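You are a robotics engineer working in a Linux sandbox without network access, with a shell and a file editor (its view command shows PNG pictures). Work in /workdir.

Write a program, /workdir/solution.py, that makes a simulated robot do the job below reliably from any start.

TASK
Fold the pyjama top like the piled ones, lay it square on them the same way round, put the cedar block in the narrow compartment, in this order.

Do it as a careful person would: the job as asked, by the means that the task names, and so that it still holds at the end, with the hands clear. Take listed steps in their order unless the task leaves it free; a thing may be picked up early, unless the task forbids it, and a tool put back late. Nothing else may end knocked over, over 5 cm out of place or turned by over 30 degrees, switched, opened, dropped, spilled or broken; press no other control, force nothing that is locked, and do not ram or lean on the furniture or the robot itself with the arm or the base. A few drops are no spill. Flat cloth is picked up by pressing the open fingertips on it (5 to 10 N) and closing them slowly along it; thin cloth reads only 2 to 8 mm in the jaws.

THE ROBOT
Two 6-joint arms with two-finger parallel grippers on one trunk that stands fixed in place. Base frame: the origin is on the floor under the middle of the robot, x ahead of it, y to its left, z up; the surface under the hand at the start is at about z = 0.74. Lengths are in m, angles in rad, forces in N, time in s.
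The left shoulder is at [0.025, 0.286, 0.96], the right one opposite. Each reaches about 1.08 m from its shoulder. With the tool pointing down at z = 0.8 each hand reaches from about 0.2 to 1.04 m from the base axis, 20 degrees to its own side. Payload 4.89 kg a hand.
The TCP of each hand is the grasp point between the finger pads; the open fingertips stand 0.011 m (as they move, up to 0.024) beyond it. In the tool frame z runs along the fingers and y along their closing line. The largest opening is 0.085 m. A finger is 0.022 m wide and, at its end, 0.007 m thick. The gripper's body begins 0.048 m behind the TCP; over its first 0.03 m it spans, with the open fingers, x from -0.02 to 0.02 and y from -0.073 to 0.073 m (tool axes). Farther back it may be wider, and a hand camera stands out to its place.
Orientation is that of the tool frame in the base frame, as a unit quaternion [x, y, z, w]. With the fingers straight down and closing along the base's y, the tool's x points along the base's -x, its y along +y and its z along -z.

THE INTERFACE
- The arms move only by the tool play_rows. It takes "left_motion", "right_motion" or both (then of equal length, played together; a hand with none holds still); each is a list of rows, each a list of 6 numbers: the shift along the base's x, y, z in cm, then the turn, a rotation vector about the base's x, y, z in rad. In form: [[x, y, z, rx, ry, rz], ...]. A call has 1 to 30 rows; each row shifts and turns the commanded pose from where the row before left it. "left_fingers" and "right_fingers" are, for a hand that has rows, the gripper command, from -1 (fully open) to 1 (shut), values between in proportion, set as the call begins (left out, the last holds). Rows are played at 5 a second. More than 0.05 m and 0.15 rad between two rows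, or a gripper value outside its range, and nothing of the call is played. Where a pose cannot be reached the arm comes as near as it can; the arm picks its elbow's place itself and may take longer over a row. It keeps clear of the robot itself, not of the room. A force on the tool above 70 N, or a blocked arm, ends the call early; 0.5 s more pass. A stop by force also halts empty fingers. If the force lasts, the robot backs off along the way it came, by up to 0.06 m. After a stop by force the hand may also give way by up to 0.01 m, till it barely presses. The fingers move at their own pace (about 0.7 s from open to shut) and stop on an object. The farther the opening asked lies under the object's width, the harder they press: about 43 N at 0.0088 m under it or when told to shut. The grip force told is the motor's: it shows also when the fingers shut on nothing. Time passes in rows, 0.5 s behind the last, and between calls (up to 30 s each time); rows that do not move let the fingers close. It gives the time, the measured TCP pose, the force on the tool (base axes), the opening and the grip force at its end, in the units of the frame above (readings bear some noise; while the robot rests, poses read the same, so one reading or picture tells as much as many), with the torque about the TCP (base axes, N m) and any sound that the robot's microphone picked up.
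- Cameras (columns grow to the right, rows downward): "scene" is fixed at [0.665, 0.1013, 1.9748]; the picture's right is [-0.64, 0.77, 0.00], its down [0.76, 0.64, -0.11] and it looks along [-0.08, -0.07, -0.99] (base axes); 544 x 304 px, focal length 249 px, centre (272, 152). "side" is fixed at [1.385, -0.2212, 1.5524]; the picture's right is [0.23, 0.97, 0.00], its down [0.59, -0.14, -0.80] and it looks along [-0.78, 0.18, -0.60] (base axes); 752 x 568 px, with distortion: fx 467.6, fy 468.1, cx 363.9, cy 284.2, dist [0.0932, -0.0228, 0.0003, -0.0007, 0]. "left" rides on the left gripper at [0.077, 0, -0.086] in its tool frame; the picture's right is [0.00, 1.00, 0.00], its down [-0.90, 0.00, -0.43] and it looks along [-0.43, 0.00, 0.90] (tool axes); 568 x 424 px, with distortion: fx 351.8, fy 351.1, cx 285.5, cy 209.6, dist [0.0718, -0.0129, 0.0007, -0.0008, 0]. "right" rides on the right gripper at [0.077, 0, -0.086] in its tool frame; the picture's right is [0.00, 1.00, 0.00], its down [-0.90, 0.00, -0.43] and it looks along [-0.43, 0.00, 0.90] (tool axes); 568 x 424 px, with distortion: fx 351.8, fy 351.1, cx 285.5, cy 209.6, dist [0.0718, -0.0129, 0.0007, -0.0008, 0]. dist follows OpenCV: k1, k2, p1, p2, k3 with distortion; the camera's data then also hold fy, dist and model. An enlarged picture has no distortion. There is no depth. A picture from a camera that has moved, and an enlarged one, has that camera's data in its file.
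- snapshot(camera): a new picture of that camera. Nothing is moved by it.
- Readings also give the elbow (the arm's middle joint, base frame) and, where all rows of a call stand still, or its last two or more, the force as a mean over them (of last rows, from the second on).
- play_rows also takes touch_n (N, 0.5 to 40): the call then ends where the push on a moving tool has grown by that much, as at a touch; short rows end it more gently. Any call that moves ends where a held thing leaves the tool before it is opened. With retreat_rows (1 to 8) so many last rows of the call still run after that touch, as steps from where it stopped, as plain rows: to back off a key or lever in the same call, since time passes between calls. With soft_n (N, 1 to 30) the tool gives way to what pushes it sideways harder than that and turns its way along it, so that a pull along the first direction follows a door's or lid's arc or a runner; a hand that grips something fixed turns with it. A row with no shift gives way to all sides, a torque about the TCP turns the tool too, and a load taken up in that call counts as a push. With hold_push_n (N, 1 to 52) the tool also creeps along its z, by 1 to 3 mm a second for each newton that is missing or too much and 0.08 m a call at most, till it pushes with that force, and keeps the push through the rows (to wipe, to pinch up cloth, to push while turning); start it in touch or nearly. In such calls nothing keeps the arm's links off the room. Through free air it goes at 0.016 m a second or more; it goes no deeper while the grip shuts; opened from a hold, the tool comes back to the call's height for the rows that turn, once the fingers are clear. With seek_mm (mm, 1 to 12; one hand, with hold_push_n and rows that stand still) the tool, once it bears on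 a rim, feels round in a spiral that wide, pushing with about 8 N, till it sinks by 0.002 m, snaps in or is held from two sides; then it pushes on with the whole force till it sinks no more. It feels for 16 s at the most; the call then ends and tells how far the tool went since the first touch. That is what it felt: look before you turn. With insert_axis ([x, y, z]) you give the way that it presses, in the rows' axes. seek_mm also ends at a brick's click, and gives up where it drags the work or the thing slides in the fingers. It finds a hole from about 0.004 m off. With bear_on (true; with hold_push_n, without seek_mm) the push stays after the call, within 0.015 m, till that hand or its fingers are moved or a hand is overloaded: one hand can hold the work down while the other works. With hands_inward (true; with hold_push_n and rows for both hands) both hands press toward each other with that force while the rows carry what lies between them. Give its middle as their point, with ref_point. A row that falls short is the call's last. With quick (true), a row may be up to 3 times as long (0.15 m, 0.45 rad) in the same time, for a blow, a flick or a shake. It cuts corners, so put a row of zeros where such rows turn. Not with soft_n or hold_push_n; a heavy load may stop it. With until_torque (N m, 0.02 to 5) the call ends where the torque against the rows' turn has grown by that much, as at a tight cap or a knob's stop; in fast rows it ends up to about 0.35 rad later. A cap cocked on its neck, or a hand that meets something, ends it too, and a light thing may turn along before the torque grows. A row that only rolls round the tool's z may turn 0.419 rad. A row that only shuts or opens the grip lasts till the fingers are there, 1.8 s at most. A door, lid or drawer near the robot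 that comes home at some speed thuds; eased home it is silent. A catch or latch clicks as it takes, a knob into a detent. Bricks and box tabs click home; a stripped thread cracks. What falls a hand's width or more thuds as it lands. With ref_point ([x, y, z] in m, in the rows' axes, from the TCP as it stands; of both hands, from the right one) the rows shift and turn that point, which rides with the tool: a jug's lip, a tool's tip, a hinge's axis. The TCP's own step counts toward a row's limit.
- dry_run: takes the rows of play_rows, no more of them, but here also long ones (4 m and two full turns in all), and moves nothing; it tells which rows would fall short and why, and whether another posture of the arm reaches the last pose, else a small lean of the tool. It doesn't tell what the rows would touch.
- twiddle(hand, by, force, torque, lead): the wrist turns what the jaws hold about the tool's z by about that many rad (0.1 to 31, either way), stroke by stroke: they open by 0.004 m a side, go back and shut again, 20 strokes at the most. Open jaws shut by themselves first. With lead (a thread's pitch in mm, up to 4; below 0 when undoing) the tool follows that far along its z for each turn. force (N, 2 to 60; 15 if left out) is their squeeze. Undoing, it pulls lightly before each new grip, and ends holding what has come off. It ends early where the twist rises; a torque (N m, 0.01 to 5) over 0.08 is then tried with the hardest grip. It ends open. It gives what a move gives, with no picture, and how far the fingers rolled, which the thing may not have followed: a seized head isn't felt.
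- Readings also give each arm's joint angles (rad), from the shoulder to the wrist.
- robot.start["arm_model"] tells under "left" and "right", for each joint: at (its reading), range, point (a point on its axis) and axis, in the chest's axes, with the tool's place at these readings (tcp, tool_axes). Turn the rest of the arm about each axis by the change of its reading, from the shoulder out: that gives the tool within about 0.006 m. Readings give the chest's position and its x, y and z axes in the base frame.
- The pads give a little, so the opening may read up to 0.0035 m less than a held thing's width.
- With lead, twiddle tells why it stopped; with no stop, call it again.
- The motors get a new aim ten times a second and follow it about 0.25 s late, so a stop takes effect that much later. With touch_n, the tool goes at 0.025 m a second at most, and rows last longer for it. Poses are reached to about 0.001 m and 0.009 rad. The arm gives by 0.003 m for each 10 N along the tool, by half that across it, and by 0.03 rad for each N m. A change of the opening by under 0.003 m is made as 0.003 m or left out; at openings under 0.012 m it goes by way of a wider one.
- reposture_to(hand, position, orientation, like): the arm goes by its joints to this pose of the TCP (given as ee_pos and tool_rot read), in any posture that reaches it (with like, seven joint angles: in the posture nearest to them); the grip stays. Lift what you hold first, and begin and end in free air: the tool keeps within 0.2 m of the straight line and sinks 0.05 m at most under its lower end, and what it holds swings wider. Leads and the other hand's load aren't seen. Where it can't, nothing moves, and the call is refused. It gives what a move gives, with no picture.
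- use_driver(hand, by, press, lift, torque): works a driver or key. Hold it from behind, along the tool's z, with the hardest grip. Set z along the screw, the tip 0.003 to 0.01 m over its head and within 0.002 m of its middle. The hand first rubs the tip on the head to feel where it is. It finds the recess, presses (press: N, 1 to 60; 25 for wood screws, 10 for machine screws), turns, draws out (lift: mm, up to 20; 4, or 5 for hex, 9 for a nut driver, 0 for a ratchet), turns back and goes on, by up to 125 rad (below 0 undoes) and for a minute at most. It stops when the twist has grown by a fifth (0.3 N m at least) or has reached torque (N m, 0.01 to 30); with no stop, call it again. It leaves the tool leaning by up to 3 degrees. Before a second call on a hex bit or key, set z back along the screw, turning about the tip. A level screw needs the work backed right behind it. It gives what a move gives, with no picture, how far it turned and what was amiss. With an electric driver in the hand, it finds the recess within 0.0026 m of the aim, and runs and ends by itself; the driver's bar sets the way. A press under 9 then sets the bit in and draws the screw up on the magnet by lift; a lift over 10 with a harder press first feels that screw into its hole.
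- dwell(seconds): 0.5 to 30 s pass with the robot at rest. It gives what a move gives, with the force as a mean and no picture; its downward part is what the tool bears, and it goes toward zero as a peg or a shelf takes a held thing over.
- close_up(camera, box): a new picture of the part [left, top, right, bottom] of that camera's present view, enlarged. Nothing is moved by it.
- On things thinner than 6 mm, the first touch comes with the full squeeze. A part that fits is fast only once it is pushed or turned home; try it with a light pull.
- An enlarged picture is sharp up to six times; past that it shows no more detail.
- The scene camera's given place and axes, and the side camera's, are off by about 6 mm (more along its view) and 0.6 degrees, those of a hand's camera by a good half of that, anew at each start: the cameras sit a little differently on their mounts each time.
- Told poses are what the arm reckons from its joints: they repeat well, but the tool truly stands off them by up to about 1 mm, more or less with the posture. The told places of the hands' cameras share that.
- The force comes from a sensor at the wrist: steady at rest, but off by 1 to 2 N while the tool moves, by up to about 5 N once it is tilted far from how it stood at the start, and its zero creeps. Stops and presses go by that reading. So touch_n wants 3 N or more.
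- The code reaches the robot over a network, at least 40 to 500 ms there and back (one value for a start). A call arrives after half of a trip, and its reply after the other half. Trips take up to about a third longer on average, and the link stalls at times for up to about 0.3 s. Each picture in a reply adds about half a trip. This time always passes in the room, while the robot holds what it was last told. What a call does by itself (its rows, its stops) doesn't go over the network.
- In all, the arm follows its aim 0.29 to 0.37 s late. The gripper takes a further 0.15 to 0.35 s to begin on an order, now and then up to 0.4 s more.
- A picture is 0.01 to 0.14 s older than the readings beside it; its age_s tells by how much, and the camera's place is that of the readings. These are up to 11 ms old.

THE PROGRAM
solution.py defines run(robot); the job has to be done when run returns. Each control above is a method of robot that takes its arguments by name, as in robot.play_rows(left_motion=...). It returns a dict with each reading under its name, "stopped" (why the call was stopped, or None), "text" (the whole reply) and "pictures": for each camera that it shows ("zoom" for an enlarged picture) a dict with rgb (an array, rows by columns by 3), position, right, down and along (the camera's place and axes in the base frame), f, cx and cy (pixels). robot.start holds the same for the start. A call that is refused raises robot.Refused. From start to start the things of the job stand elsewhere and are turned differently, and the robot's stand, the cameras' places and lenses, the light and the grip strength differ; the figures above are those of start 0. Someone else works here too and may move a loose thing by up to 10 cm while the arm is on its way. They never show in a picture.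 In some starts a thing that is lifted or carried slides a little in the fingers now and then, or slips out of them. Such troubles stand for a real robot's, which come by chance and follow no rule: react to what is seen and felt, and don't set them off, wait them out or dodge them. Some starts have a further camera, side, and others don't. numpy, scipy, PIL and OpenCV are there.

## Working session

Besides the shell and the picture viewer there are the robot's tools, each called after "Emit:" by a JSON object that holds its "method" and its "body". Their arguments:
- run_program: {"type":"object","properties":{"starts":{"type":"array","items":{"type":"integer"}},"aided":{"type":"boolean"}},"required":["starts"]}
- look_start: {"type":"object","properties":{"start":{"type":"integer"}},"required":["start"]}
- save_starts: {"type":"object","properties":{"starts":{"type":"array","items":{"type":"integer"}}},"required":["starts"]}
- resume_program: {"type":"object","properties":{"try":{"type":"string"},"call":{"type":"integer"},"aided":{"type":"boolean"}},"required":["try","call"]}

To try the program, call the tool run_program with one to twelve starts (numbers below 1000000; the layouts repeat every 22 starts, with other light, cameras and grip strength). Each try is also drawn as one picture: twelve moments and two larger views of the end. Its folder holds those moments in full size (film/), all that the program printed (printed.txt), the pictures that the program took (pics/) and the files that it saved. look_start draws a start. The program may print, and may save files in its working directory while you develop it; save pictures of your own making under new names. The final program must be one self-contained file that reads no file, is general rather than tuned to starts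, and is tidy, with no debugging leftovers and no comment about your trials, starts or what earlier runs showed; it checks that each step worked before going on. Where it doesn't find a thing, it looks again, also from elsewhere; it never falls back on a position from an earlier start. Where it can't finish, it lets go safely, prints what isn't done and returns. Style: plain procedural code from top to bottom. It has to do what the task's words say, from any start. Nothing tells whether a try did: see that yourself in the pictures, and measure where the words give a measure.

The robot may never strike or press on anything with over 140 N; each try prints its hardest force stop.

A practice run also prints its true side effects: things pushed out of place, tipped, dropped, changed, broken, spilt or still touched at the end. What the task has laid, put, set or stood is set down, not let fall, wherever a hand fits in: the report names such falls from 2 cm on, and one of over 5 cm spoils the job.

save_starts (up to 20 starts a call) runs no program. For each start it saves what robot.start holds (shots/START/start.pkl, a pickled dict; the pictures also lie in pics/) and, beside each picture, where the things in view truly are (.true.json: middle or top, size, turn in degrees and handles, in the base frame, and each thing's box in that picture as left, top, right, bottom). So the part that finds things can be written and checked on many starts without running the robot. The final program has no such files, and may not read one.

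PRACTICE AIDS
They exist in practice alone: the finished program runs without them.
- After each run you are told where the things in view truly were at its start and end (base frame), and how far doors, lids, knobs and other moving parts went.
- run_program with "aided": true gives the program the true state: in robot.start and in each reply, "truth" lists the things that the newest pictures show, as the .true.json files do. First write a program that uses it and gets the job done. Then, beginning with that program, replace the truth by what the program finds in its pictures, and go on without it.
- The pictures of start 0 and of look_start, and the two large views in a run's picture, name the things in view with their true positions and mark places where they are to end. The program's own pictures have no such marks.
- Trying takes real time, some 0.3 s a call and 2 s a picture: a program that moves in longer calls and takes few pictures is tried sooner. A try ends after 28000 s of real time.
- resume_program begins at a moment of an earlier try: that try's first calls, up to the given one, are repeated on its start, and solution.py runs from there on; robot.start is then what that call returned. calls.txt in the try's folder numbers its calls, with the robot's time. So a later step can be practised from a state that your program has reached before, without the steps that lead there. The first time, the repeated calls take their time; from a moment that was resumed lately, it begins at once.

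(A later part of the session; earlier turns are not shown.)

```bash
cd /workdir; ls; wc -l src/*; ls dev runs | head -100
```

```text
dev
pics
runs
shots
solution.py
src
start0
   80 src/10_head.py
  211 src/20_arm.py
  184 src/30_cam.py
  162 src/40_find.py
  110 src/50_shape.py
  138 src/55_hold.py
  182 src/60_spread.py
   83 src/70_fold.py
  108 src/75_stack.py
  108 src/80_block.py
   22 src/90_run.py
   78 src/95_dbg.py
 1466 total
dev:
__pycache__
build.py
e_fold.py
e_pinch.py
e_tr.py
e_tr2.py
layouts.py
lib.py
mont.py
old_spread.txt
rv.sh
sol.py
states.py
variants.py

runs:
002_start0
003_start0
003_start2
003_start3
004_start0
004_start12
004_start2
004_start3
005_start0
005_start12
005_start2
005_start3
005_start7
005_start9
006_start0
006_start1
006_start2
006_start3
006_start4
006_start5
007_start2
008_start2
009_start2
010_start2
011_start2
012_start2
013_start2
014_start2
```

```bash
cd /workdir; cat src/10_head.py src/20_arm.py src/30_cam.py
```

```text
"""Fold the pyjama top, lay it on the pile and put the cedar block in the narrow compartment.

A hand's pose is the array [x, y, z, yaw, tilt_x, tilt_y]: the place of its fingertips, its turn
about the vertical, and its lean as a level rotation vector. A frame on the table is [x, y, angle].
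"""
import itertools

import cv2
import numpy as np
from scipy import ndimage
from scipy.optimize import least_squares
from scipy.spatial.transform import Rotation

HANDS = ("left", "right")
SIDE = {"left": 1.0, "right": -1.0}
OTHER = {"left": "right", "right": "left"}
TABLE_Z = 0.74
TIP = 0.026             # the shut fingertips stand this far beyond the TCP
OPEN = 0.085
RAISED = np.array([0, 0, 0.11, 0, 0, 0])
DOWN = Rotation.from_quat([0, 1, 0, 0])

state = {}              # the robot, its last reading and what has been found out so far


class Failed(Exception):
    """A step did not work."""


def say(text):
    print(f"{state['reading']['time']:6.1f} s  {text}")


# ---------------------------------------------------------------- plane geometry

def unit(v):
    v = np.asarray(v, float)
    return v / np.maximum(np.linalg.norm(v, axis=-1, keepdims=True), 1e-9)


def heading(v):
    return np.arctan2(v[1], v[0])


def direction(angle):
    return np.stack([np.cos(angle), np.sin(angle)], -1)


def wrap(angle, period=2 * np.pi):
    return (angle + period / 2) % period - period / 2


def to_table(frame, points):
    """Points given in a frame, as table coordinates."""
    c, s = np.cos(frame[2]), np.sin(frame[2])
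    return np.asarray(points, float) @ np.array([[c, s], [-s, c]]) + frame[:2]


def to_frame(frame, points):
    c, s = np.cos(frame[2]), np.sin(frame[2])
    return (np.asarray(points, float) - frame[:2]) @ np.array([[c, -s], [s, c]])


def at_height(points, z):
    points = np.asarray(points, float)
    return np.concatenate([points, np.full(points.shape[:-1] + (1,), z)], -1)


def rectangle(x0, x1, y0, y1):
    return np.array([[x0, y0], [x1, y0], [x1, y1], [x0, y1]], float)


def along_line(corners, spacing, closed=False):
    """Evenly spaced points on a polyline."""
    corners = np.vstack([corners, corners[:1]]) if closed else np.asarray(corners, float)
    run = np.r_[0, np.cumsum(np.linalg.norm(np.diff(corners, axis=0), axis=1))]
    at = np.linspace(0, run[-1], max(2, int(round(run[-1] / spacing)) + 1))
    points = np.stack([np.interp(at, run, c) for c in corners.T], -1)
    return points[:-1] if closed else points


# ---------------------------------------------------------------- the arms' geometry

UPPER_ARM, FOREARM, WRIST_SIDE, WRIST_LINK, TOOL_LENGTH = 0.425, 0.392, 0.127, 0.1, 0.242
FULL_STRETCH = 0.795


def shoulder(hand):
    return np.array([0.06, 0.42 * SIDE[hand], 0.96])


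def nearer_hand(point):
    return min(HANDS, key=lambda h: np.linalg.norm(point[:2] - shoulder(h)[:2]))


def pose(xy, height, yaw=0.0, tilt=(0.0, 0.0)):
    """The pose with the fingertips that high over a point of the table."""
    return np.array([xy[0], xy[1], TABLE_Z + height, yaw, tilt[0], tilt[1]], float)


def pointing(way, angle):
    """The tilt that swings the fingers by an angle from straight down toward a level direction."""
    return angle * np.array([way[1], -way[0]])


def orientation(poses):
    poses = np.asarray(poses, float)
    turn = Rotation.from_rotvec(poses[..., 3:4] * [0, 0, 1.0])
    return Rotation.from_rotvec(at_height(poses[..., 4:], 0.0)) * turn * DOWN


def measured_pose(hand):
    rotation = Rotation.from_quat(state["reading"][hand + "_tool_rot"])
    axis = rotation.apply([0, 0, 1.0])
    tilt = pointing(unit(axis[:2]), np.arccos(np.clip(-axis[2], -1, 1)))
    turn = Rotation.from_rotvec([*tilt, 0]).inv() * rotation * DOWN.inv()
    tip = np.asarray(state["reading"][hand + "_ee_pos"]) + TIP * axis
    return np.r_[tip, turn.as_rotvec()[2], tilt]


def wrist_points(hand, poses):
    """The wrist's three joints, from the tool inward, and the bearing of the arm's plane."""
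    axis = orientation(poses).apply([0, 0, 1.0])
    outer = poses[:, :3] - (TIP + TOOL_LENGTH) * axis
    offset = outer - shoulder(hand)
    radius = np.maximum(np.hypot(offset[:, 0], offset[:, 1]), WRIST_SIDE)
    bearing = np.arctan2(offset[:, 1], offset[:, 0]) + SIDE[hand] * np.arcsin(WRIST_SIDE / radius)
    normal = at_height(direction(bearing + np.pi / 2), 0.0)
    middle = outer - WRIST_LINK * unit(np.cross(axis, normal))
    return outer, middle, middle + SIDE[hand] * WRIST_SIDE * normal, bearing


def stretch(hand, poses):
    return np.linalg.norm(wrist_points(hand, poses)[2] - shoulder(hand), axis=1)


def lean_to_reach(hand, poses):
    """The poses, each leaning outward no more than it must to be reached."""
    poses = np.array(poses, float)
    outward = unit(poses[:, :2] - shoulder(hand)[:2])
    for _ in range(110):
        short = stretch(hand, poses) > FULL_STRETCH
        if not short.any():
            break
        poses[short, 4:] += 0.01 * outward[short, ::-1] * [1, -1]
    return poses


def spare_reach(hand, xy, height, lean):
    """How much farther the arm could stretch when it puts its fingertips there at that lean."""
    radius = np.linalg.norm(np.asarray(xy) - shoulder(hand)[:2], axis=-1)
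    length = TIP + TOOL_LENGTH
    out = np.sqrt(np.maximum(radius ** 2 - WRIST_SIDE ** 2, 0))
    out = out - length * np.sin(lean) - WRIST_LINK * np.cos(lean)
    up = TABLE_Z + height + length * np.cos(lean) - WRIST_LINK * np.sin(lean) - shoulder(hand)[2]
    return np.minimum(FULL_STRETCH - np.hypot(out, up), radius - 0.27)


def arm_spheres(hand, poses):
    """Spheres that cover the arm in each pose: centres (pose, sphere, 3) and radii."""
    outer, middle, inner, _ = wrist_points(hand, poses)
    span = inner - shoulder(hand)
    length = np.clip(np.linalg.norm(span, axis=1, keepdims=True), 0.1, UPPER_ARM + FOREARM - 1e-4)
    foot = (UPPER_ARM ** 2 - FOREARM ** 2 + length ** 2) / (2 * length)
    up = unit([0, 0, 1.0] - unit(span) * unit(span)[:, 2:])
    elbow = shoulder(hand) + foot * unit(span) + np.sqrt(UPPER_ARM ** 2 - foot ** 2) * up
    beside = unit(middle - inner) * 0.135
    tool = np.array([[0, 0, 0.01, 0.025], [0, 0.03, -0.02, 0.022], [0, -0.03, -0.02, 0.022],
                     [0, 0.045, -0.06, 0.028], [0, -0.045, -0.06, 0.028], [0.08, 0, -0.09, 0.035]]
                    + [[0, 0, -z, 0.047] for z in np.arange(0.09, 0.30, 0.04)])
    axes = orientation(poses).as_matrix()
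    tcp = poses[:, :3] - TIP * axes[:, :, 2]
    centres, radii = [tcp[:, None] + np.einsum("pij,sj->psi", axes, tool[:, :3])], list(tool[:, 3])
    for a, b, last, count, radius in ((outer, middle, 1.4, 4, 0.047), (middle, inner, 1.2, 4, 0.05),
                                      (inner, elbow, 1.0, 9, 0.055), (elbow, elbow + beside, 1.0, 3, 0.07)):
        centres.append(a[:, None] + np.linspace(0, last, count)[:, None] * (b - a)[:, None])
        radii += [radius] * count
    return np.concatenate(centres, 1), np.array(radii)


def arm_gap(paths):
    """The least distance between the two arms along their paths; a hand with none stands still."""
    (a, ra), (b, rb) = (arm_spheres(h, paths[h] if h in paths else measured_pose(h)[None]) for h in HANDS)
    return (np.linalg.norm(a[:, :, None] - b[:, None], axis=-1) - ra[:, None] - rb).min()


def sample_paths(waypoints, step=0.045, turn=0.13):
    """Poses one row apart along each hand's waypoints, the first and the last included."""
    paths = {h: [lean_to_reach(h, w[:1])] for h, w in waypoints.items()}
    for k in range(1, len(next(iter(waypoints.values())))):
        share = np.linspace(0, 1, 41)[:, None]
        fine = {h: lean_to_reach(h, w[k - 1] + share * (w[k] - w[k - 1])) for h, w in waypoints.items()}
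        steps = np.array([np.diff(f, axis=0) for f in fine.values()])
        angle = np.linalg.norm(steps[..., 3:], axis=-1)
        cost = np.maximum((np.linalg.norm(steps[..., :3], axis=-1) + TIP * angle) / step, angle / turn)
        run = np.r_[0, np.cumsum(cost.max(0) + 1e-6)]
        at = np.linspace(0, run[-1], int(np.ceil(run[-1])) + 1)[1:]
        for h, f in fine.items():
            paths[h].append(np.stack([np.interp(at, run, c) for c in f.T], -1))
    return {h: np.vstack(p) for h, p in paths.items()}


def ease(waypoints):
    """The smallest margin, in metres, that the waypoints leave in reach, wrist turn and clearance."""
    paths = sample_paths(waypoints, step=0.06, turn=0.3)
    margins = [arm_gap(paths)] if len(paths) == 2 else []
    for hand, path in paths.items():
        twist = np.abs(path[:, 3] - wrist_points(hand, path)[3]).max()
        margins += [0.1 * (min(2.85 - twist, 3.05 - np.abs(path[:, 3]).max())),
                    10 * (FULL_STRETCH + 0.01 - stretch(hand, path).max())]
    return min(margins)


# ---------------------------------------------------------------- moving

def opening(hand):
    return state["reading"][hand + "_grip_width"]


def holds_cloth(hand):
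    return state["shut"][hand] and opening(hand) > 0.0007


def play(rows, fingers=None, **options):
    for hand in rows:
        options[hand + "_motion"] = np.asarray(rows[hand], float).tolist()
        if fingers and hand in fingers:
            options[hand + "_fingers"] = float(np.clip(1 - 2 * fingers[hand] / OPEN, -1, 1))
            state["shut"][hand] = fingers[hand] == 0
    state["reading"] = state["robot"].play_rows(**options)
    return state["reading"]["stopped"]


def hold_still(hands, rows=1, fingers=None, **options):
    return play({h: np.zeros((rows, 6)) for h in hands}, fingers, **options)


def move(goals, step=0.045, turn=0.13, fingers=None, **options):
    """Take each hand through its list of poses. Only a touch that was asked for may stop it."""
    waypoints = {h: np.vstack([measured_pose(h), g]) for h, g in goals.items()}
    paths = sample_paths(waypoints, step, turn)
    if arm_gap({h: p[1:] for h, p in paths.items()}) < min(0.0, arm_gap({}) - 0.002):
        raise Failed("the arms would meet")
    rows = {}
    for hand, path in paths.items():
        path[0] = waypoints[hand][0]
        rotations = orientation(path)
        tcp = path[:, :3] - TIP * rotations.apply([0, 0, 1.0])
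        rows[hand] = np.hstack([100 * np.diff(tcp, axis=0), (rotations[1:] * rotations[:-1].inv()).as_rotvec()])
    for first in range(0, len(rows[hand]), 30):
        stopped = play({h: r[first:first + 30] for h, r in rows.items()}, fingers, **options)
        if stopped and "touch_n" in options and "as was asked" in stopped:
            return True
        if stopped:
            raise Failed(stopped)
    if max(np.linalg.norm(measured_pose(h)[:3] - p[-1, :3]) for h, p in paths.items()) > 0.02:
        raise Failed("a hand fell short of its goal")
    return False


def shifted(hand, x=0.0, y=0.0, z=0.0):
    return measured_pose(hand) + [x, y, z, 0, 0, 0]


def rest_pose(hand):
    return pose((0.38, 0.5 * SIDE[hand]), 0.4)


def travel(goals, fingers=None):
    """Bring empty hands to poses in free air, in an order in which the arms keep apart."""
    now = {h: measured_pose(h) for h in HANDS}
    rest = {h: rest_pose(h) for h in HANDS}
    final = {h: goals.get(h, now[h]) for h in HANDS}
    idle = {h: goals.get(h, rest[h]) for h in HANDS}
    routes = [[final], [idle]]
    for hand in HANDS:
        other = OTHER[hand]
        routes += [[{hand: idle[hand], other: now[other]}, idle],
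                   [{hand: now[hand], other: rest[other]}, {hand: idle[hand], other: rest[other]}, idle]]
    routes.append([rest, idle])
    best, best_gap = None, -1.0
    for route in routes:
        paths = sample_paths({h: np.array([now[h]] + [leg[h] for leg in route]) for h in HANDS}, 0.06, 0.3)
        gap = arm_gap(paths)
        if gap > best_gap + 0.005:
            best, best_gap = route, gap
        if gap > 0.03:
            break
    moving = [h for h in HANDS if h in goals or any(leg[h] is not now[h] for leg in best)]
    move({h: [leg[h] for leg in best] for h in moving}, fingers=fingers)


# ---------------------------------------------------------------- cameras

MAP_CELL = 0.002
MAP_ORIGIN = np.array([0.05, -0.95])
MAP_SHAPE = (660, 950)
# What one open finger hides from its hand's camera, in that camera's normalised coordinates.
FINGER_SHADE = np.array([[0.31, 0.13], [0.47, 0.13], [0.56, 0.18], [0.68, 0.33], [0.9, 0.46],
                         [0.9, 0.7], [0.44, 0.7], [0.29, 0.29]])


def mounted(picture, correction):
    """A hand camera's place and axes (columns: right, down, along) after a correction of its mount."""
    axes = np.stack([picture["right"], picture["down"], picture["along"]], 1)
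    return picture["position"] + axes @ correction[:3], axes @ Rotation.from_rotvec(correction[3:]).as_matrix()


def camera_of(picture):
    return mounted(picture, state["mounts"].get(picture["camera"], np.zeros(6)))


def lens_of(picture):
    matrix = np.array([[picture["f"], 0, picture["cx"] - 0.5],
                       [0, picture.get("fy", picture["f"]), picture["cy"] - 0.5], [0, 0, 1.0]])
    return matrix, np.asarray(picture.get("dist", np.zeros(5)), float)


def project(picture, points):
    """Pixel coordinates of points in the base frame."""
    place, axes = camera_of(picture)
    local = (np.asarray(points, np.float32) - place.astype(np.float32)) @ axes.astype(np.float32)
    depth = np.maximum(local[..., 2], 1e-3)
    x, y = local[..., 0] / depth, local[..., 1] / depth
    matrix, (k1, k2, p1, p2, k3) = lens_of(picture)
    r2 = np.minimum(x * x + y * y, 2.0)
    gain = 1 + r2 * (k1 + r2 * (k2 + r2 * k3))
    x, y = x * gain + 2 * p1 * x * y + p2 * (r2 + 2 * x * x), y * gain + 2 * p2 * x * y + p1 * (r2 + 2 * y * y)
    return np.stack([matrix[0, 0] * x + matrix[0, 2], matrix[1, 1] * y + matrix[1, 2]], -1).astype(np.float32)


def sight_lines(picture, pixels):
    """Unit directions, in the camera's own axes, of the rays through pixels."""
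    flat = cv2.undistortPoints(np.asarray(pixels, np.float64).reshape(-1, 1, 2), *lens_of(picture))
    return unit(at_height(flat[:, 0], 1.0))


def tagged(picture, camera):
    """The picture with its camera's name and a mask of the pixels that the robot does not hide."""
    picture = dict(picture, camera=camera)
    height, width = picture["rgb"].shape[:2]
    place, axes = camera_of(picture)
    pixels = np.stack(np.meshgrid(np.arange(1.5, width, 4), np.arange(1.5, height, 4)), -1)
    rays = sight_lines(picture, pixels) @ axes.T
    hidden = np.zeros(len(rays), bool)
    for hand in set(HANDS) - {camera}:
        centres, radii = arm_spheres(hand, measured_pose(hand)[None])
        offsets = centres[0] - place
        tangent = np.sqrt(np.maximum((offsets ** 2).sum(1) - (radii + 0.012) ** 2, 1e-6))
        hidden |= (rays @ offsets.T > tangent).any(1)
    clear = cv2.resize((~hidden).reshape(pixels.shape[:2]).astype(np.uint8), (width, height))
    for mirror in (1, -1) if camera in HANDS else ():
        shade = FINGER_SHADE * [mirror, 1] * picture["f"] + [picture["cx"], picture["cy"]]
        cv2.fillPoly(clear, [shade.astype(np.int32)], 0)
    picture["clear"] = clear
    return picture


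def snapshot(camera):
    return tagged(state["robot"].snapshot(camera=camera)["pictures"][camera], camera)


def view_pose(hand, target, distance, turn=0.0, slant=0.1):
    """The pose from which a hand's camera has a point in the middle of its unhidden view.

    The line of sight is turned from the arm's bearing and slants from the vertical, more so if it must."""
    yaw = heading(target[:2] - shoulder(hand)[:2]) + turn
    ahead = direction(yaw)
    for slant in np.arange(slant, 0.9, 0.03):
        view = np.r_[0, 0, 0, yaw, pointing(ahead, slant - 0.235)]
        camera = np.asarray(target) - distance * np.r_[np.sin(slant) * ahead, -np.cos(slant)]
        view[:3] = camera + orientation(view).apply([-0.077, 0, 0.086 + TIP])
        if stretch(hand, view[None])[0] < FULL_STRETCH or abs(turn) > 0.8:
            break
    return view


def look_at(target, distance, turn=0.0):
    """A picture of a point from above, by the nearer hand."""
    hand = nearer_hand(target)
    travel({hand: view_pose(hand, target, distance, turn)}, {hand: OPEN})
    return snapshot(hand)


def map_points():
    return MAP_ORIGIN + MAP_CELL * np.stack(np.indices(MAP_SHAPE), -1)


def map_cells(points):
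    return (np.asarray(points) - MAP_ORIGIN) / MAP_CELL


def map_values(image, points):
    cells = np.moveaxis(map_cells(points), -1, 0)
    return ndimage.map_coordinates(image, cells, order=1, mode="nearest", output=float)


def map_polygon(corners):
    mask = np.zeros(MAP_SHAPE, np.uint8)
    cv2.fillPoly(mask, [np.round(16 * map_cells(corners)[:, ::-1]).astype(np.int32)], 1, shift=4)
    return mask > 0


def signed_distance(mask):
    """Distance to the mask's outline in metres: positive inside, negative outside."""
    inside, outside = (cv2.distanceTransform(m.astype(np.uint8), cv2.DIST_L2, cv2.DIST_MASK_PRECISE)
                       for m in (mask, ~mask))
    return MAP_CELL * (inside - outside + np.where(mask, -0.5, 0.5))


def rectified(picture, points):
    """The picture's colours at a grid of points in the base frame, and where it shows them."""
    pixels = project(picture, points)
    colours = cv2.remap(picture["rgb"], pixels, None, cv2.INTER_LINEAR, borderMode=cv2.BORDER_REPLICATE)
    return colours.astype(np.float32), cv2.remap(picture["clear"], pixels, None, cv2.INTER_NEAREST) > 0


def tints(colours, camera):
    """Redness and yellowness, as log ratios of channels, over those of the table in that camera."""
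    logs = np.log(colours + 4.0)
    ratios = np.stack([logs[..., 0] - logs[..., 1], logs[..., 1] - logs[..., 2]], -1)
    return ratios - state["table_tint"].get(camera, 0.0)


def top_view(pictures, z=TABLE_Z + 0.002):
    """The pictures blended into maps of the level z: redness, yellowness, brightness and coverage."""
    points = at_height(map_points(), z).astype(np.float32)
    total, weights = np.zeros(MAP_SHAPE + (3,), np.float32), np.zeros(MAP_SHAPE, np.float32)
    for picture in pictures:
        colours, shown = rectified(picture, points)
        offset = points - camera_of(picture)[0].astype(np.float32)
        steep = offset[..., 2] ** 2 / (offset ** 2).sum(-1)
        inset = cv2.distanceTransform(shown.astype(np.uint8), cv2.DIST_L2, 3)
        weight = np.minimum(inset / 10, 1) * steep ** 8
        green = colours[..., 1] / np.median(picture["rgb"][::4, ::4, 1][picture["clear"][::4, ::4] > 0])
        total += weight[..., None] * np.dstack([tints(colours, picture["camera"]), green])
        weights += weight
    red, yellow, bright = np.moveaxis(total / np.maximum(weights, 1e-12)[..., None], -1, 0)
    return {"red": red, "yellow": yellow, "bright": bright, "seen": weights > 1e-9}


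def calibrate(hand, pictures):
    """Correct the hand camera's mount so that the rays to points seen in several pictures meet."""
    sift = cv2.SIFT_create(nfeatures=900, contrastThreshold=0.012)
    features = []
    for picture in pictures:
        clear = cv2.erode(picture["clear"], np.ones((15, 15), np.uint8))
        keys, descriptors = sift.detectAndCompute(cv2.cvtColor(picture["rgb"], cv2.COLOR_RGB2GRAY), clear)
        if len(keys) > 10:
            features.append((picture, sight_lines(picture, [k.pt for k in keys]), descriptors))
    pairs = []
    for (first, rays_a, a), (second, rays_b, b) in itertools.combinations(features, 2):
        matches = [m for m, n in cv2.BFMatcher().knnMatch(a, b, k=2) if m.distance < 0.8 * n.distance]
        if matches:
            pairs.append((first, second, rays_a[[m.queryIdx for m in matches]], rays_b[[m.trainIdx for m in matches]]))
    if not pairs:
        return

    def misses(correction):
        gaps = []
        for first, second, rays_a, rays_b in pairs:
            (place_a, axes_a), (place_b, axes_b) = mounted(first, correction), mounted(second, correction)
            gaps.append(unit(np.cross(rays_a @ axes_a.T, rays_b @ axes_b.T)) @ (place_b - place_a))
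        return np.concatenate(gaps)

    correction, spread = np.zeros(6), np.repeat([0.003, 0.005], 3)
    for scale in (0.006, 0.003, 0.0015, 0.001, 0.001):
        weight = np.exp(-0.5 * (misses(correction) / (1.5 * scale)) ** 2) / (2 * scale)
        correction = least_squares(lambda c: np.r_[weight * misses(c), c / spread], correction, x_scale=spread).x
    agreeing = int((np.abs(misses(correction)) < 0.0012).sum())
    if agreeing >= 30:
        state["mounts"][hand] = correction
    say(f"{hand} camera: {agreeing} points agree on its mount")
    dbg('mount', hand, correction * 1000, len(misses(correction)), (np.abs(misses(0*correction)) < 0.0012).sum()) #DBG
```

```bash
cd /workdir; cat src/40_find.py src/50_shape.py
```

```text
# ---------------------------------------------------------------- finding the things

def regions(mask, least_area):
    """The mask's connected regions of at least that area, the largest first."""
    count, labels, stats, _ = cv2.connectedComponentsWithStats(mask.astype(np.uint8), connectivity=4)
    order = 1 + np.argsort(-stats[1:, cv2.CC_STAT_AREA])
    return [labels == k for k in order if stats[k, cv2.CC_STAT_AREA] * MAP_CELL ** 2 >= least_area]


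def opened(mask, size):
    kernel = cv2.getStructuringElement(cv2.MORPH_ELLIPSE, (size, size))
    return cv2.morphologyEx(mask.astype(np.uint8), cv2.MORPH_OPEN, kernel) > 0


def mask_points(mask):
    return MAP_ORIGIN + MAP_CELL * np.argwhere(mask)


def bounding_box(points):
    """The smallest rectangle round the points: its frame, x along the long side, and its size."""
    centre, size, degrees = cv2.minAreaRect(np.asarray(points, np.float32))
    angle = np.radians(degrees) + (np.pi / 2 if size[1] > size[0] else 0)
    return np.r_[centre, wrap(angle, np.pi)], np.array(sorted(size, reverse=True))


def box_corners(frame, size, margin=0.0):
    x, y = np.asarray(size) / 2 + margin
    return to_table(frame, rectangle(-x, x, -y, y))


def learn_table_tint(picture):
    """Take the commonest tint in front of the robot as that of the table."""
    grid = np.stack(np.meshgrid(np.arange(0.5, 0.9, 0.004), np.arange(-0.4, 0.4, 0.004)), -1)
    colours, shown = rectified(picture, at_height(grid, TABLE_Z))
    state["table_tint"].pop(picture["camera"], None)
    values = tints(colours, picture["camera"])[shown]
    plain = values[values[:, 1] < np.percentile(values[:, 1], 30) + 0.12]
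    state["table_tint"][picture["camera"]] = np.median(plain, axis=0).astype(np.float32)


def find_things(view):
    """The table and the rough places of the tray, the block and the loose top in a view from above."""
    red, yellow = (cv2.GaussianBlur(view[k], (0, 0), 1.0) for k in ("red", "yellow"))
    bare = opened(view["seen"] & (red < 0.11) & (np.abs(yellow) < 0.25) & (view["bright"] > 0.3), 7)
    tables = regions(bare, 0.2)
    if not tables:
        return {}
    found = {"table": bounding_box(mask_points(tables[0]))}
    on_table = map_polygon(box_corners(*found["table"], -0.006))
    for blob in regions(opened(on_table & view["seen"] & (red + yellow > 0.3), 5), 0.0012):
        area = blob.sum() * MAP_CELL ** 2
        cloth = (yellow[blob] > 0.5).mean()
        wood = (opened(blob & (yellow < 0.45), 9)).sum() * MAP_CELL ** 2
        if area < 0.008 and np.median(red[blob]) > 0.42 and cloth < 0.5:
            found.setdefault("block", bounding_box(mask_points(blob)))
        elif area > 0.04 and wood > 0.008:
            found.setdefault("tray", bounding_box(mask_points(blob)))
        elif area > 0.012 and cloth > 0.6:
            found.setdefault("top", bounding_box(mask_points(blob)))
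    return found


def look_round(wanted=("table", "tray", "block", "top")):
    """Look over the whole table, from more places while a wanted thing is missing."""
    pictures = []
    for x, y, yaw in ((0.3, 0.3, 0.0), (0.58, 0.33, 0.0), (0.55, 0.2, 0.9), (0.6, 0.5, -0.9), (0.35, 0.55, 0.3)):
        travel({h: pose((x, y * SIDE[h]), 0.46, yaw * SIDE[h]) for h in HANDS}, {h: OPEN for h in HANDS})
        pictures += [snapshot(h) for h in HANDS]
        if len(pictures) < 4:
            continue
        for picture in pictures[2:4]:
            learn_table_tint(picture)
        view = top_view(pictures, TABLE_Z + 0.01)
        found = find_things(view)
        dump('round', pictures); dbg(found); show('round', view, [box_corners(*b) for b in found.values()]) #DBG
        if all(name in found for name in wanted):
            state.update({name: found[name] for name in wanted})
            return
    raise Failed("could not find the " + ", ".join(name for name in wanted if name not in found))


def calibrate_cameras():
    """Each hand looks from several sides at the tray or at the top, whichever is on its side."""
    tray_hand = max(HANDS, key=lambda h: SIDE[h] * (state["tray"][0][1] - state["top"][0][1]))
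    targets = {tray_hand: state["tray"][0][:2], OTHER[tray_hand]: state["top"][0][:2]}
    pictures = {h: [] for h in HANDS}
    for turn, distance, slant in ((-1.1, 0.36, 0.3), (-0.4, 0.42, 0.55), (0.2, 0.34, 0.15), (1.1, 0.38, 0.35)):
        travel({h: view_pose(h, at_height(t, TABLE_Z + 0.03), distance, turn, slant) for h, t in targets.items()})
        for hand in HANDS:
            pictures[hand].append(snapshot(hand))
    dump('calib', pictures) #DBG
    for hand in HANDS:
        calibrate(hand, pictures[hand])


def map_free_space():
    free = map_polygon(box_corners(*state["table"]))
    for name, margin in (("tray", 0.0), ("block", 0.01)):
        free &= ~map_polygon(box_corners(*state[name], margin))
    state["room"] = signed_distance(free)


def without_tray(picture):
    """The picture with the tray and its pile marked as hidden."""
    corners = box_corners(*state["tray"], 0.004)
    outline = project(picture, np.vstack([at_height(corners, TABLE_Z + z) for z in (0.0, 0.05)]))
    clear = picture["clear"].copy()
    cv2.fillConvexPoly(clear, cv2.convexHull(np.clip(outline, -5000, 5000).astype(np.int32)), 0)
    return dict(picture, clear=clear)


def cloth_in(pictures, z=TABLE_Z + 0.003):
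    """The loose top in these pictures: its outline as a map, where its print shows, and if it is all in view."""
    view = top_view([without_tray(p) for p in pictures], z)
    on_table = map_polygon(box_corners(*state["table"], -0.002))
    yellow = view["seen"] & on_table & (view["yellow"] > 0.34) & (view["red"] < view["yellow"])
    blobs = regions(opened(yellow, 3), 0.008)
    if not blobs:
        return None
    level = np.median(view["bright"][blobs[0]])
    white = view["seen"] & ~yellow & (view["bright"] > max(1.12 * level, 1.22)) & (view["red"] < 0.25)
    white &= signed_distance(blobs[0]) > -0.025
    solid = ndimage.binary_fill_holes(cv2.morphologyEx((blobs[0] | opened(white, 3)).astype(np.uint8),
                                                       cv2.MORPH_CLOSE, np.ones((3, 3), np.uint8)))
    mask = regions(solid, 0.008)[0]
    depth = cv2.GaussianBlur(signed_distance(mask), (0, 0), 0.8)
    rim = (depth < 0) & (depth > -0.006) & (state["room"] > 0.02)
    points = mask_points(mask)
    contour = max(cv2.findContours(mask.astype(np.uint8), cv2.RETR_EXTERNAL, cv2.CHAIN_APPROX_NONE)[0], key=len)
    return {"mask": mask, "depth": depth, "points": points, "centre": points.mean(0), "view": view,
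            "outline": MAP_ORIGIN + MAP_CELL * contour[:, 0, ::-1], "area": mask.sum() * MAP_CELL ** 2,
            "print": opened(white & mask, 3), "whole": (rim & ~view["seen"]).sum() < 20, "pictures": pictures}


def look_at_top(near, height=0.003):
    """Look with both hands at the loose top, which should lie near that point."""
    pictures = []
    for attempt in range(4):
        goals = {}
        for hand in HANDS:
            spot = np.array([np.clip(near[0] - 0.11 - 0.06 * (attempt % 2), 0.3, 0.72), near[1] + 0.15 * SIDE[hand]])
            if spare_reach(hand, spot, 0.43, 0.12) > 0:
                goals[hand] = pose(spot, 0.43)
        if len(goals) < 2:
            hand = nearer_hand(near)
            goals = {hand: view_pose(hand, at_height(near, TABLE_Z), 0.56, (0.0, 0.6, -0.6, 0.0)[attempt], 0.2)}
        travel(goals, {h: OPEN for h in goals})
        pictures += [snapshot(h) for h in goals]
        cloth = cloth_in(pictures, TABLE_Z + height)
        if cloth is None:
            look_round(("top",))
            near, pictures = state["top"][0][:2], []
            continue
        dump('top', pictures) #DBG
        if cloth["whole"]:
            break
        near = cloth["centre"]
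    if cloth is None:
        raise Failed("the top is not to be seen")
    return cloth


# ---------------------------------------------------------------- the top's shape

# One half of the top lying flat. x runs from the tips of the collar toward the hem, y sideways.
HALF_OUTLINE = np.array([[0.018, 0.0], [0.0145, 0.028], [0.0, 0.051], [0.012, 0.063], [0.021, 0.08], [0.047, 0.14],
                         [0.112, 0.246], [0.196, 0.194], [0.187, 0.158], [0.42, 0.155], [0.42, 0.0]])
OUTLINE = np.vstack([HALF_OUTLINE[::-1] * [1, -1], HALF_OUTLINE[1:-1]])
COLLAR = along_line(np.vstack([HALF_OUTLINE[4:0:-1] * [1, -1], HALF_OUTLINE[:5]]), 0.003)
SHOULDER, CUFF, HEM_CORNER = np.array([0.042, 0.128]), HALF_OUTLINE[6], HALF_OUTLINE[9]
LENGTH = HEM_CORNER[0]
BOTH_SIDES = np.array([[1, 1], [1, -1]])


def fit_line(depth, line, frame, scale=0.002):
    """Shift and turn the frame until the line given in it lies on the outline of a depth map."""
    return least_squares(lambda f: map_values(depth, to_table(f, line)), frame, loss="cauchy",
                         f_scale=scale, x_scale=[0.01, 0.01, 0.1], max_nfev=30).x


def collar_misfit(cloth, frame, line):
    collar, neck, shoulders = (map_values(cloth["depth"], to_table(frame, points))
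                               for points in (line, [[0.06, 0]], SHOULDER * BOTH_SIDES))
    return np.abs(collar).mean() + max(0, 0.02 - neck[0]) + 0.2 * max(0, np.abs(shoulders).max() - 0.018)


def find_collar(cloth):
    """The top's frame, if its collar and both its shoulders show in the outline."""
    outline = along_line(cloth["outline"], 0.004, closed=True)
    guesses = [np.r_[(a + b) / 2, heading(b - a) + turn] for turn in (np.pi / 2, -np.pi / 2)
               for a, b in zip(np.roll(outline, 14, 0), np.roll(outline, -14, 0))]
    fits = []
    for guess in sorted(guesses, key=lambda g: collar_misfit(cloth, g, COLLAR))[:12]:
        for line in (COLLAR * [1, width] for width in (0.93, 1.0, 1.08)):
            frame = fit_line(cloth["depth"], line, guess)
            overlap = cloth["mask"][map_polygon(to_table(frame, OUTLINE))].mean()
            fits.append((collar_misfit(cloth, frame, line) - 0.008 * max(0, overlap - 0.7), frame))
    misfit, frame = min(fits, key=lambda fit: fit[0])
    cloth['misfit'] = misfit #DBG
    return frame if misfit < 0.002 else None


def find_hem(cloth):
    """The ends of a straight edge as long as the hem that starts at a square corner, if there is one."""
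    corners = cv2.approxPolyDP(cloth["outline"].astype(np.float32), 0.011, True)[:, 0].astype(float)
    found = []
    for ring in (corners, corners[::-1]):
        for before, corner, end in zip(np.roll(ring, 1, 0), ring, np.roll(ring, -1, 0)):
            side, hem = before - corner, end - corner
            inside, beyond = map_values(cloth["depth"], [corner + 0.3 * (side + hem), end + 0.03 * unit(hem)])
            square = abs(unit(side) @ unit(hem)) < 0.42 and np.linalg.norm(side) > 0.17
            if square and inside > 0.03 and beyond < -0.005 and 0.25 < np.linalg.norm(hem) < 0.335:
                found.append((abs(np.linalg.norm(hem) - 0.3), np.array([corner, end]), unit(-side)))
    return min(found, key=lambda f: f[0])[1:] if found else None


def shows_front(cloth, frame):
    """Whether the print or the seam of the front's deep neckline is to be seen."""
    across = np.linspace(-0.036, 0.036, 25)
    neckline = np.stack([0.061 - 14 * across ** 2, across], -1)
    shades = np.array([map_values(cloth["view"]["bright"], to_table(frame, neckline + [shift, 0]))
                       for shift in np.arange(-0.008, 0.017, 0.002)])
    seam = np.median(shades[4:] / shades[:-4], axis=1).max()
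    chest = map_polygon(to_table(frame, rectangle(0.08, 0.24, -0.08, 0.08)))
    printed = (cloth["print"] & chest).sum() * MAP_CELL ** 2
    dbg('seam %.3f print %.4f' % (seam, printed)) #DBG
    return printed > 0.0003 or (seam > 1.09 and cloth["area"] < 0.12)


def outermost(cloth, frame, way, x_range=(-1.0, 1.0)):
    """The point of the outline, in the frame, that lies farthest in a direction."""
    outline = to_frame(frame, cloth["outline"])
    outline = outline[(outline[:, 0] > x_range[0]) & (outline[:, 0] < x_range[1])]
    if not len(outline):
        raise Failed("the top is not where it was")
    extent = outline @ way
    return outline[extent > extent.max() - 0.002].mean(0)


def hem_corners(cloth, frame):
    return np.array([outermost(cloth, frame, way) for way in BOTH_SIDES])


def cuffs(cloth, frame):
    return np.array([outermost(cloth, frame, way, (0.0, 0.22)) for way in BOTH_SIDES * [-0.1, 1]])


def squared(cloth, collar):
    """The frame at the collar whose x runs through the middle of the hem."""
    return collar + [0, 0, heading(hem_corners(cloth, collar).mean(0))]


def body_flaw(cloth, collar):
    """What keeps the top's body from counting as spread out front down, or None."""
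    frame = squared(cloth, collar)
    hem = hem_corners(cloth, frame)
    body = map_polygon(to_table(frame, rectangle(0.06, LENGTH - 0.025, -0.138, 0.138)))
    dbg('body', hem.ravel(), 'cuffs', cuffs(cloth, frame).ravel(), 'skew', frame[2] - collar[2], 'cover', cloth["mask"][body].mean()) #DBG
    checks = {"its front is up": not shows_front(cloth, frame),
              "it is not drawn out": hem[:, 0].mean() > LENGTH - 0.025 and cloth["mask"][body].mean() > 0.98,
              "its hem is not spread": hem[0, 1] - hem[1, 1] > 0.275,
              "it lies askew": abs(hem[0, 0] - hem[1, 0]) < 0.04 and abs(frame[2] - collar[2]) < 0.14}
    return next((flaw for flaw, fine in checks.items() if not fine), None)


def farthest_ends(cloth):
    """The two points of the outline that lie farthest apart."""
    hull = cv2.convexHull(cloth["outline"].astype(np.float32))[:, 0].astype(float)
    gaps = np.linalg.norm(hull[:, None] - hull, axis=-1)
    return hull[list(np.unravel_index(gaps.argmax(), gaps.shape))]
```

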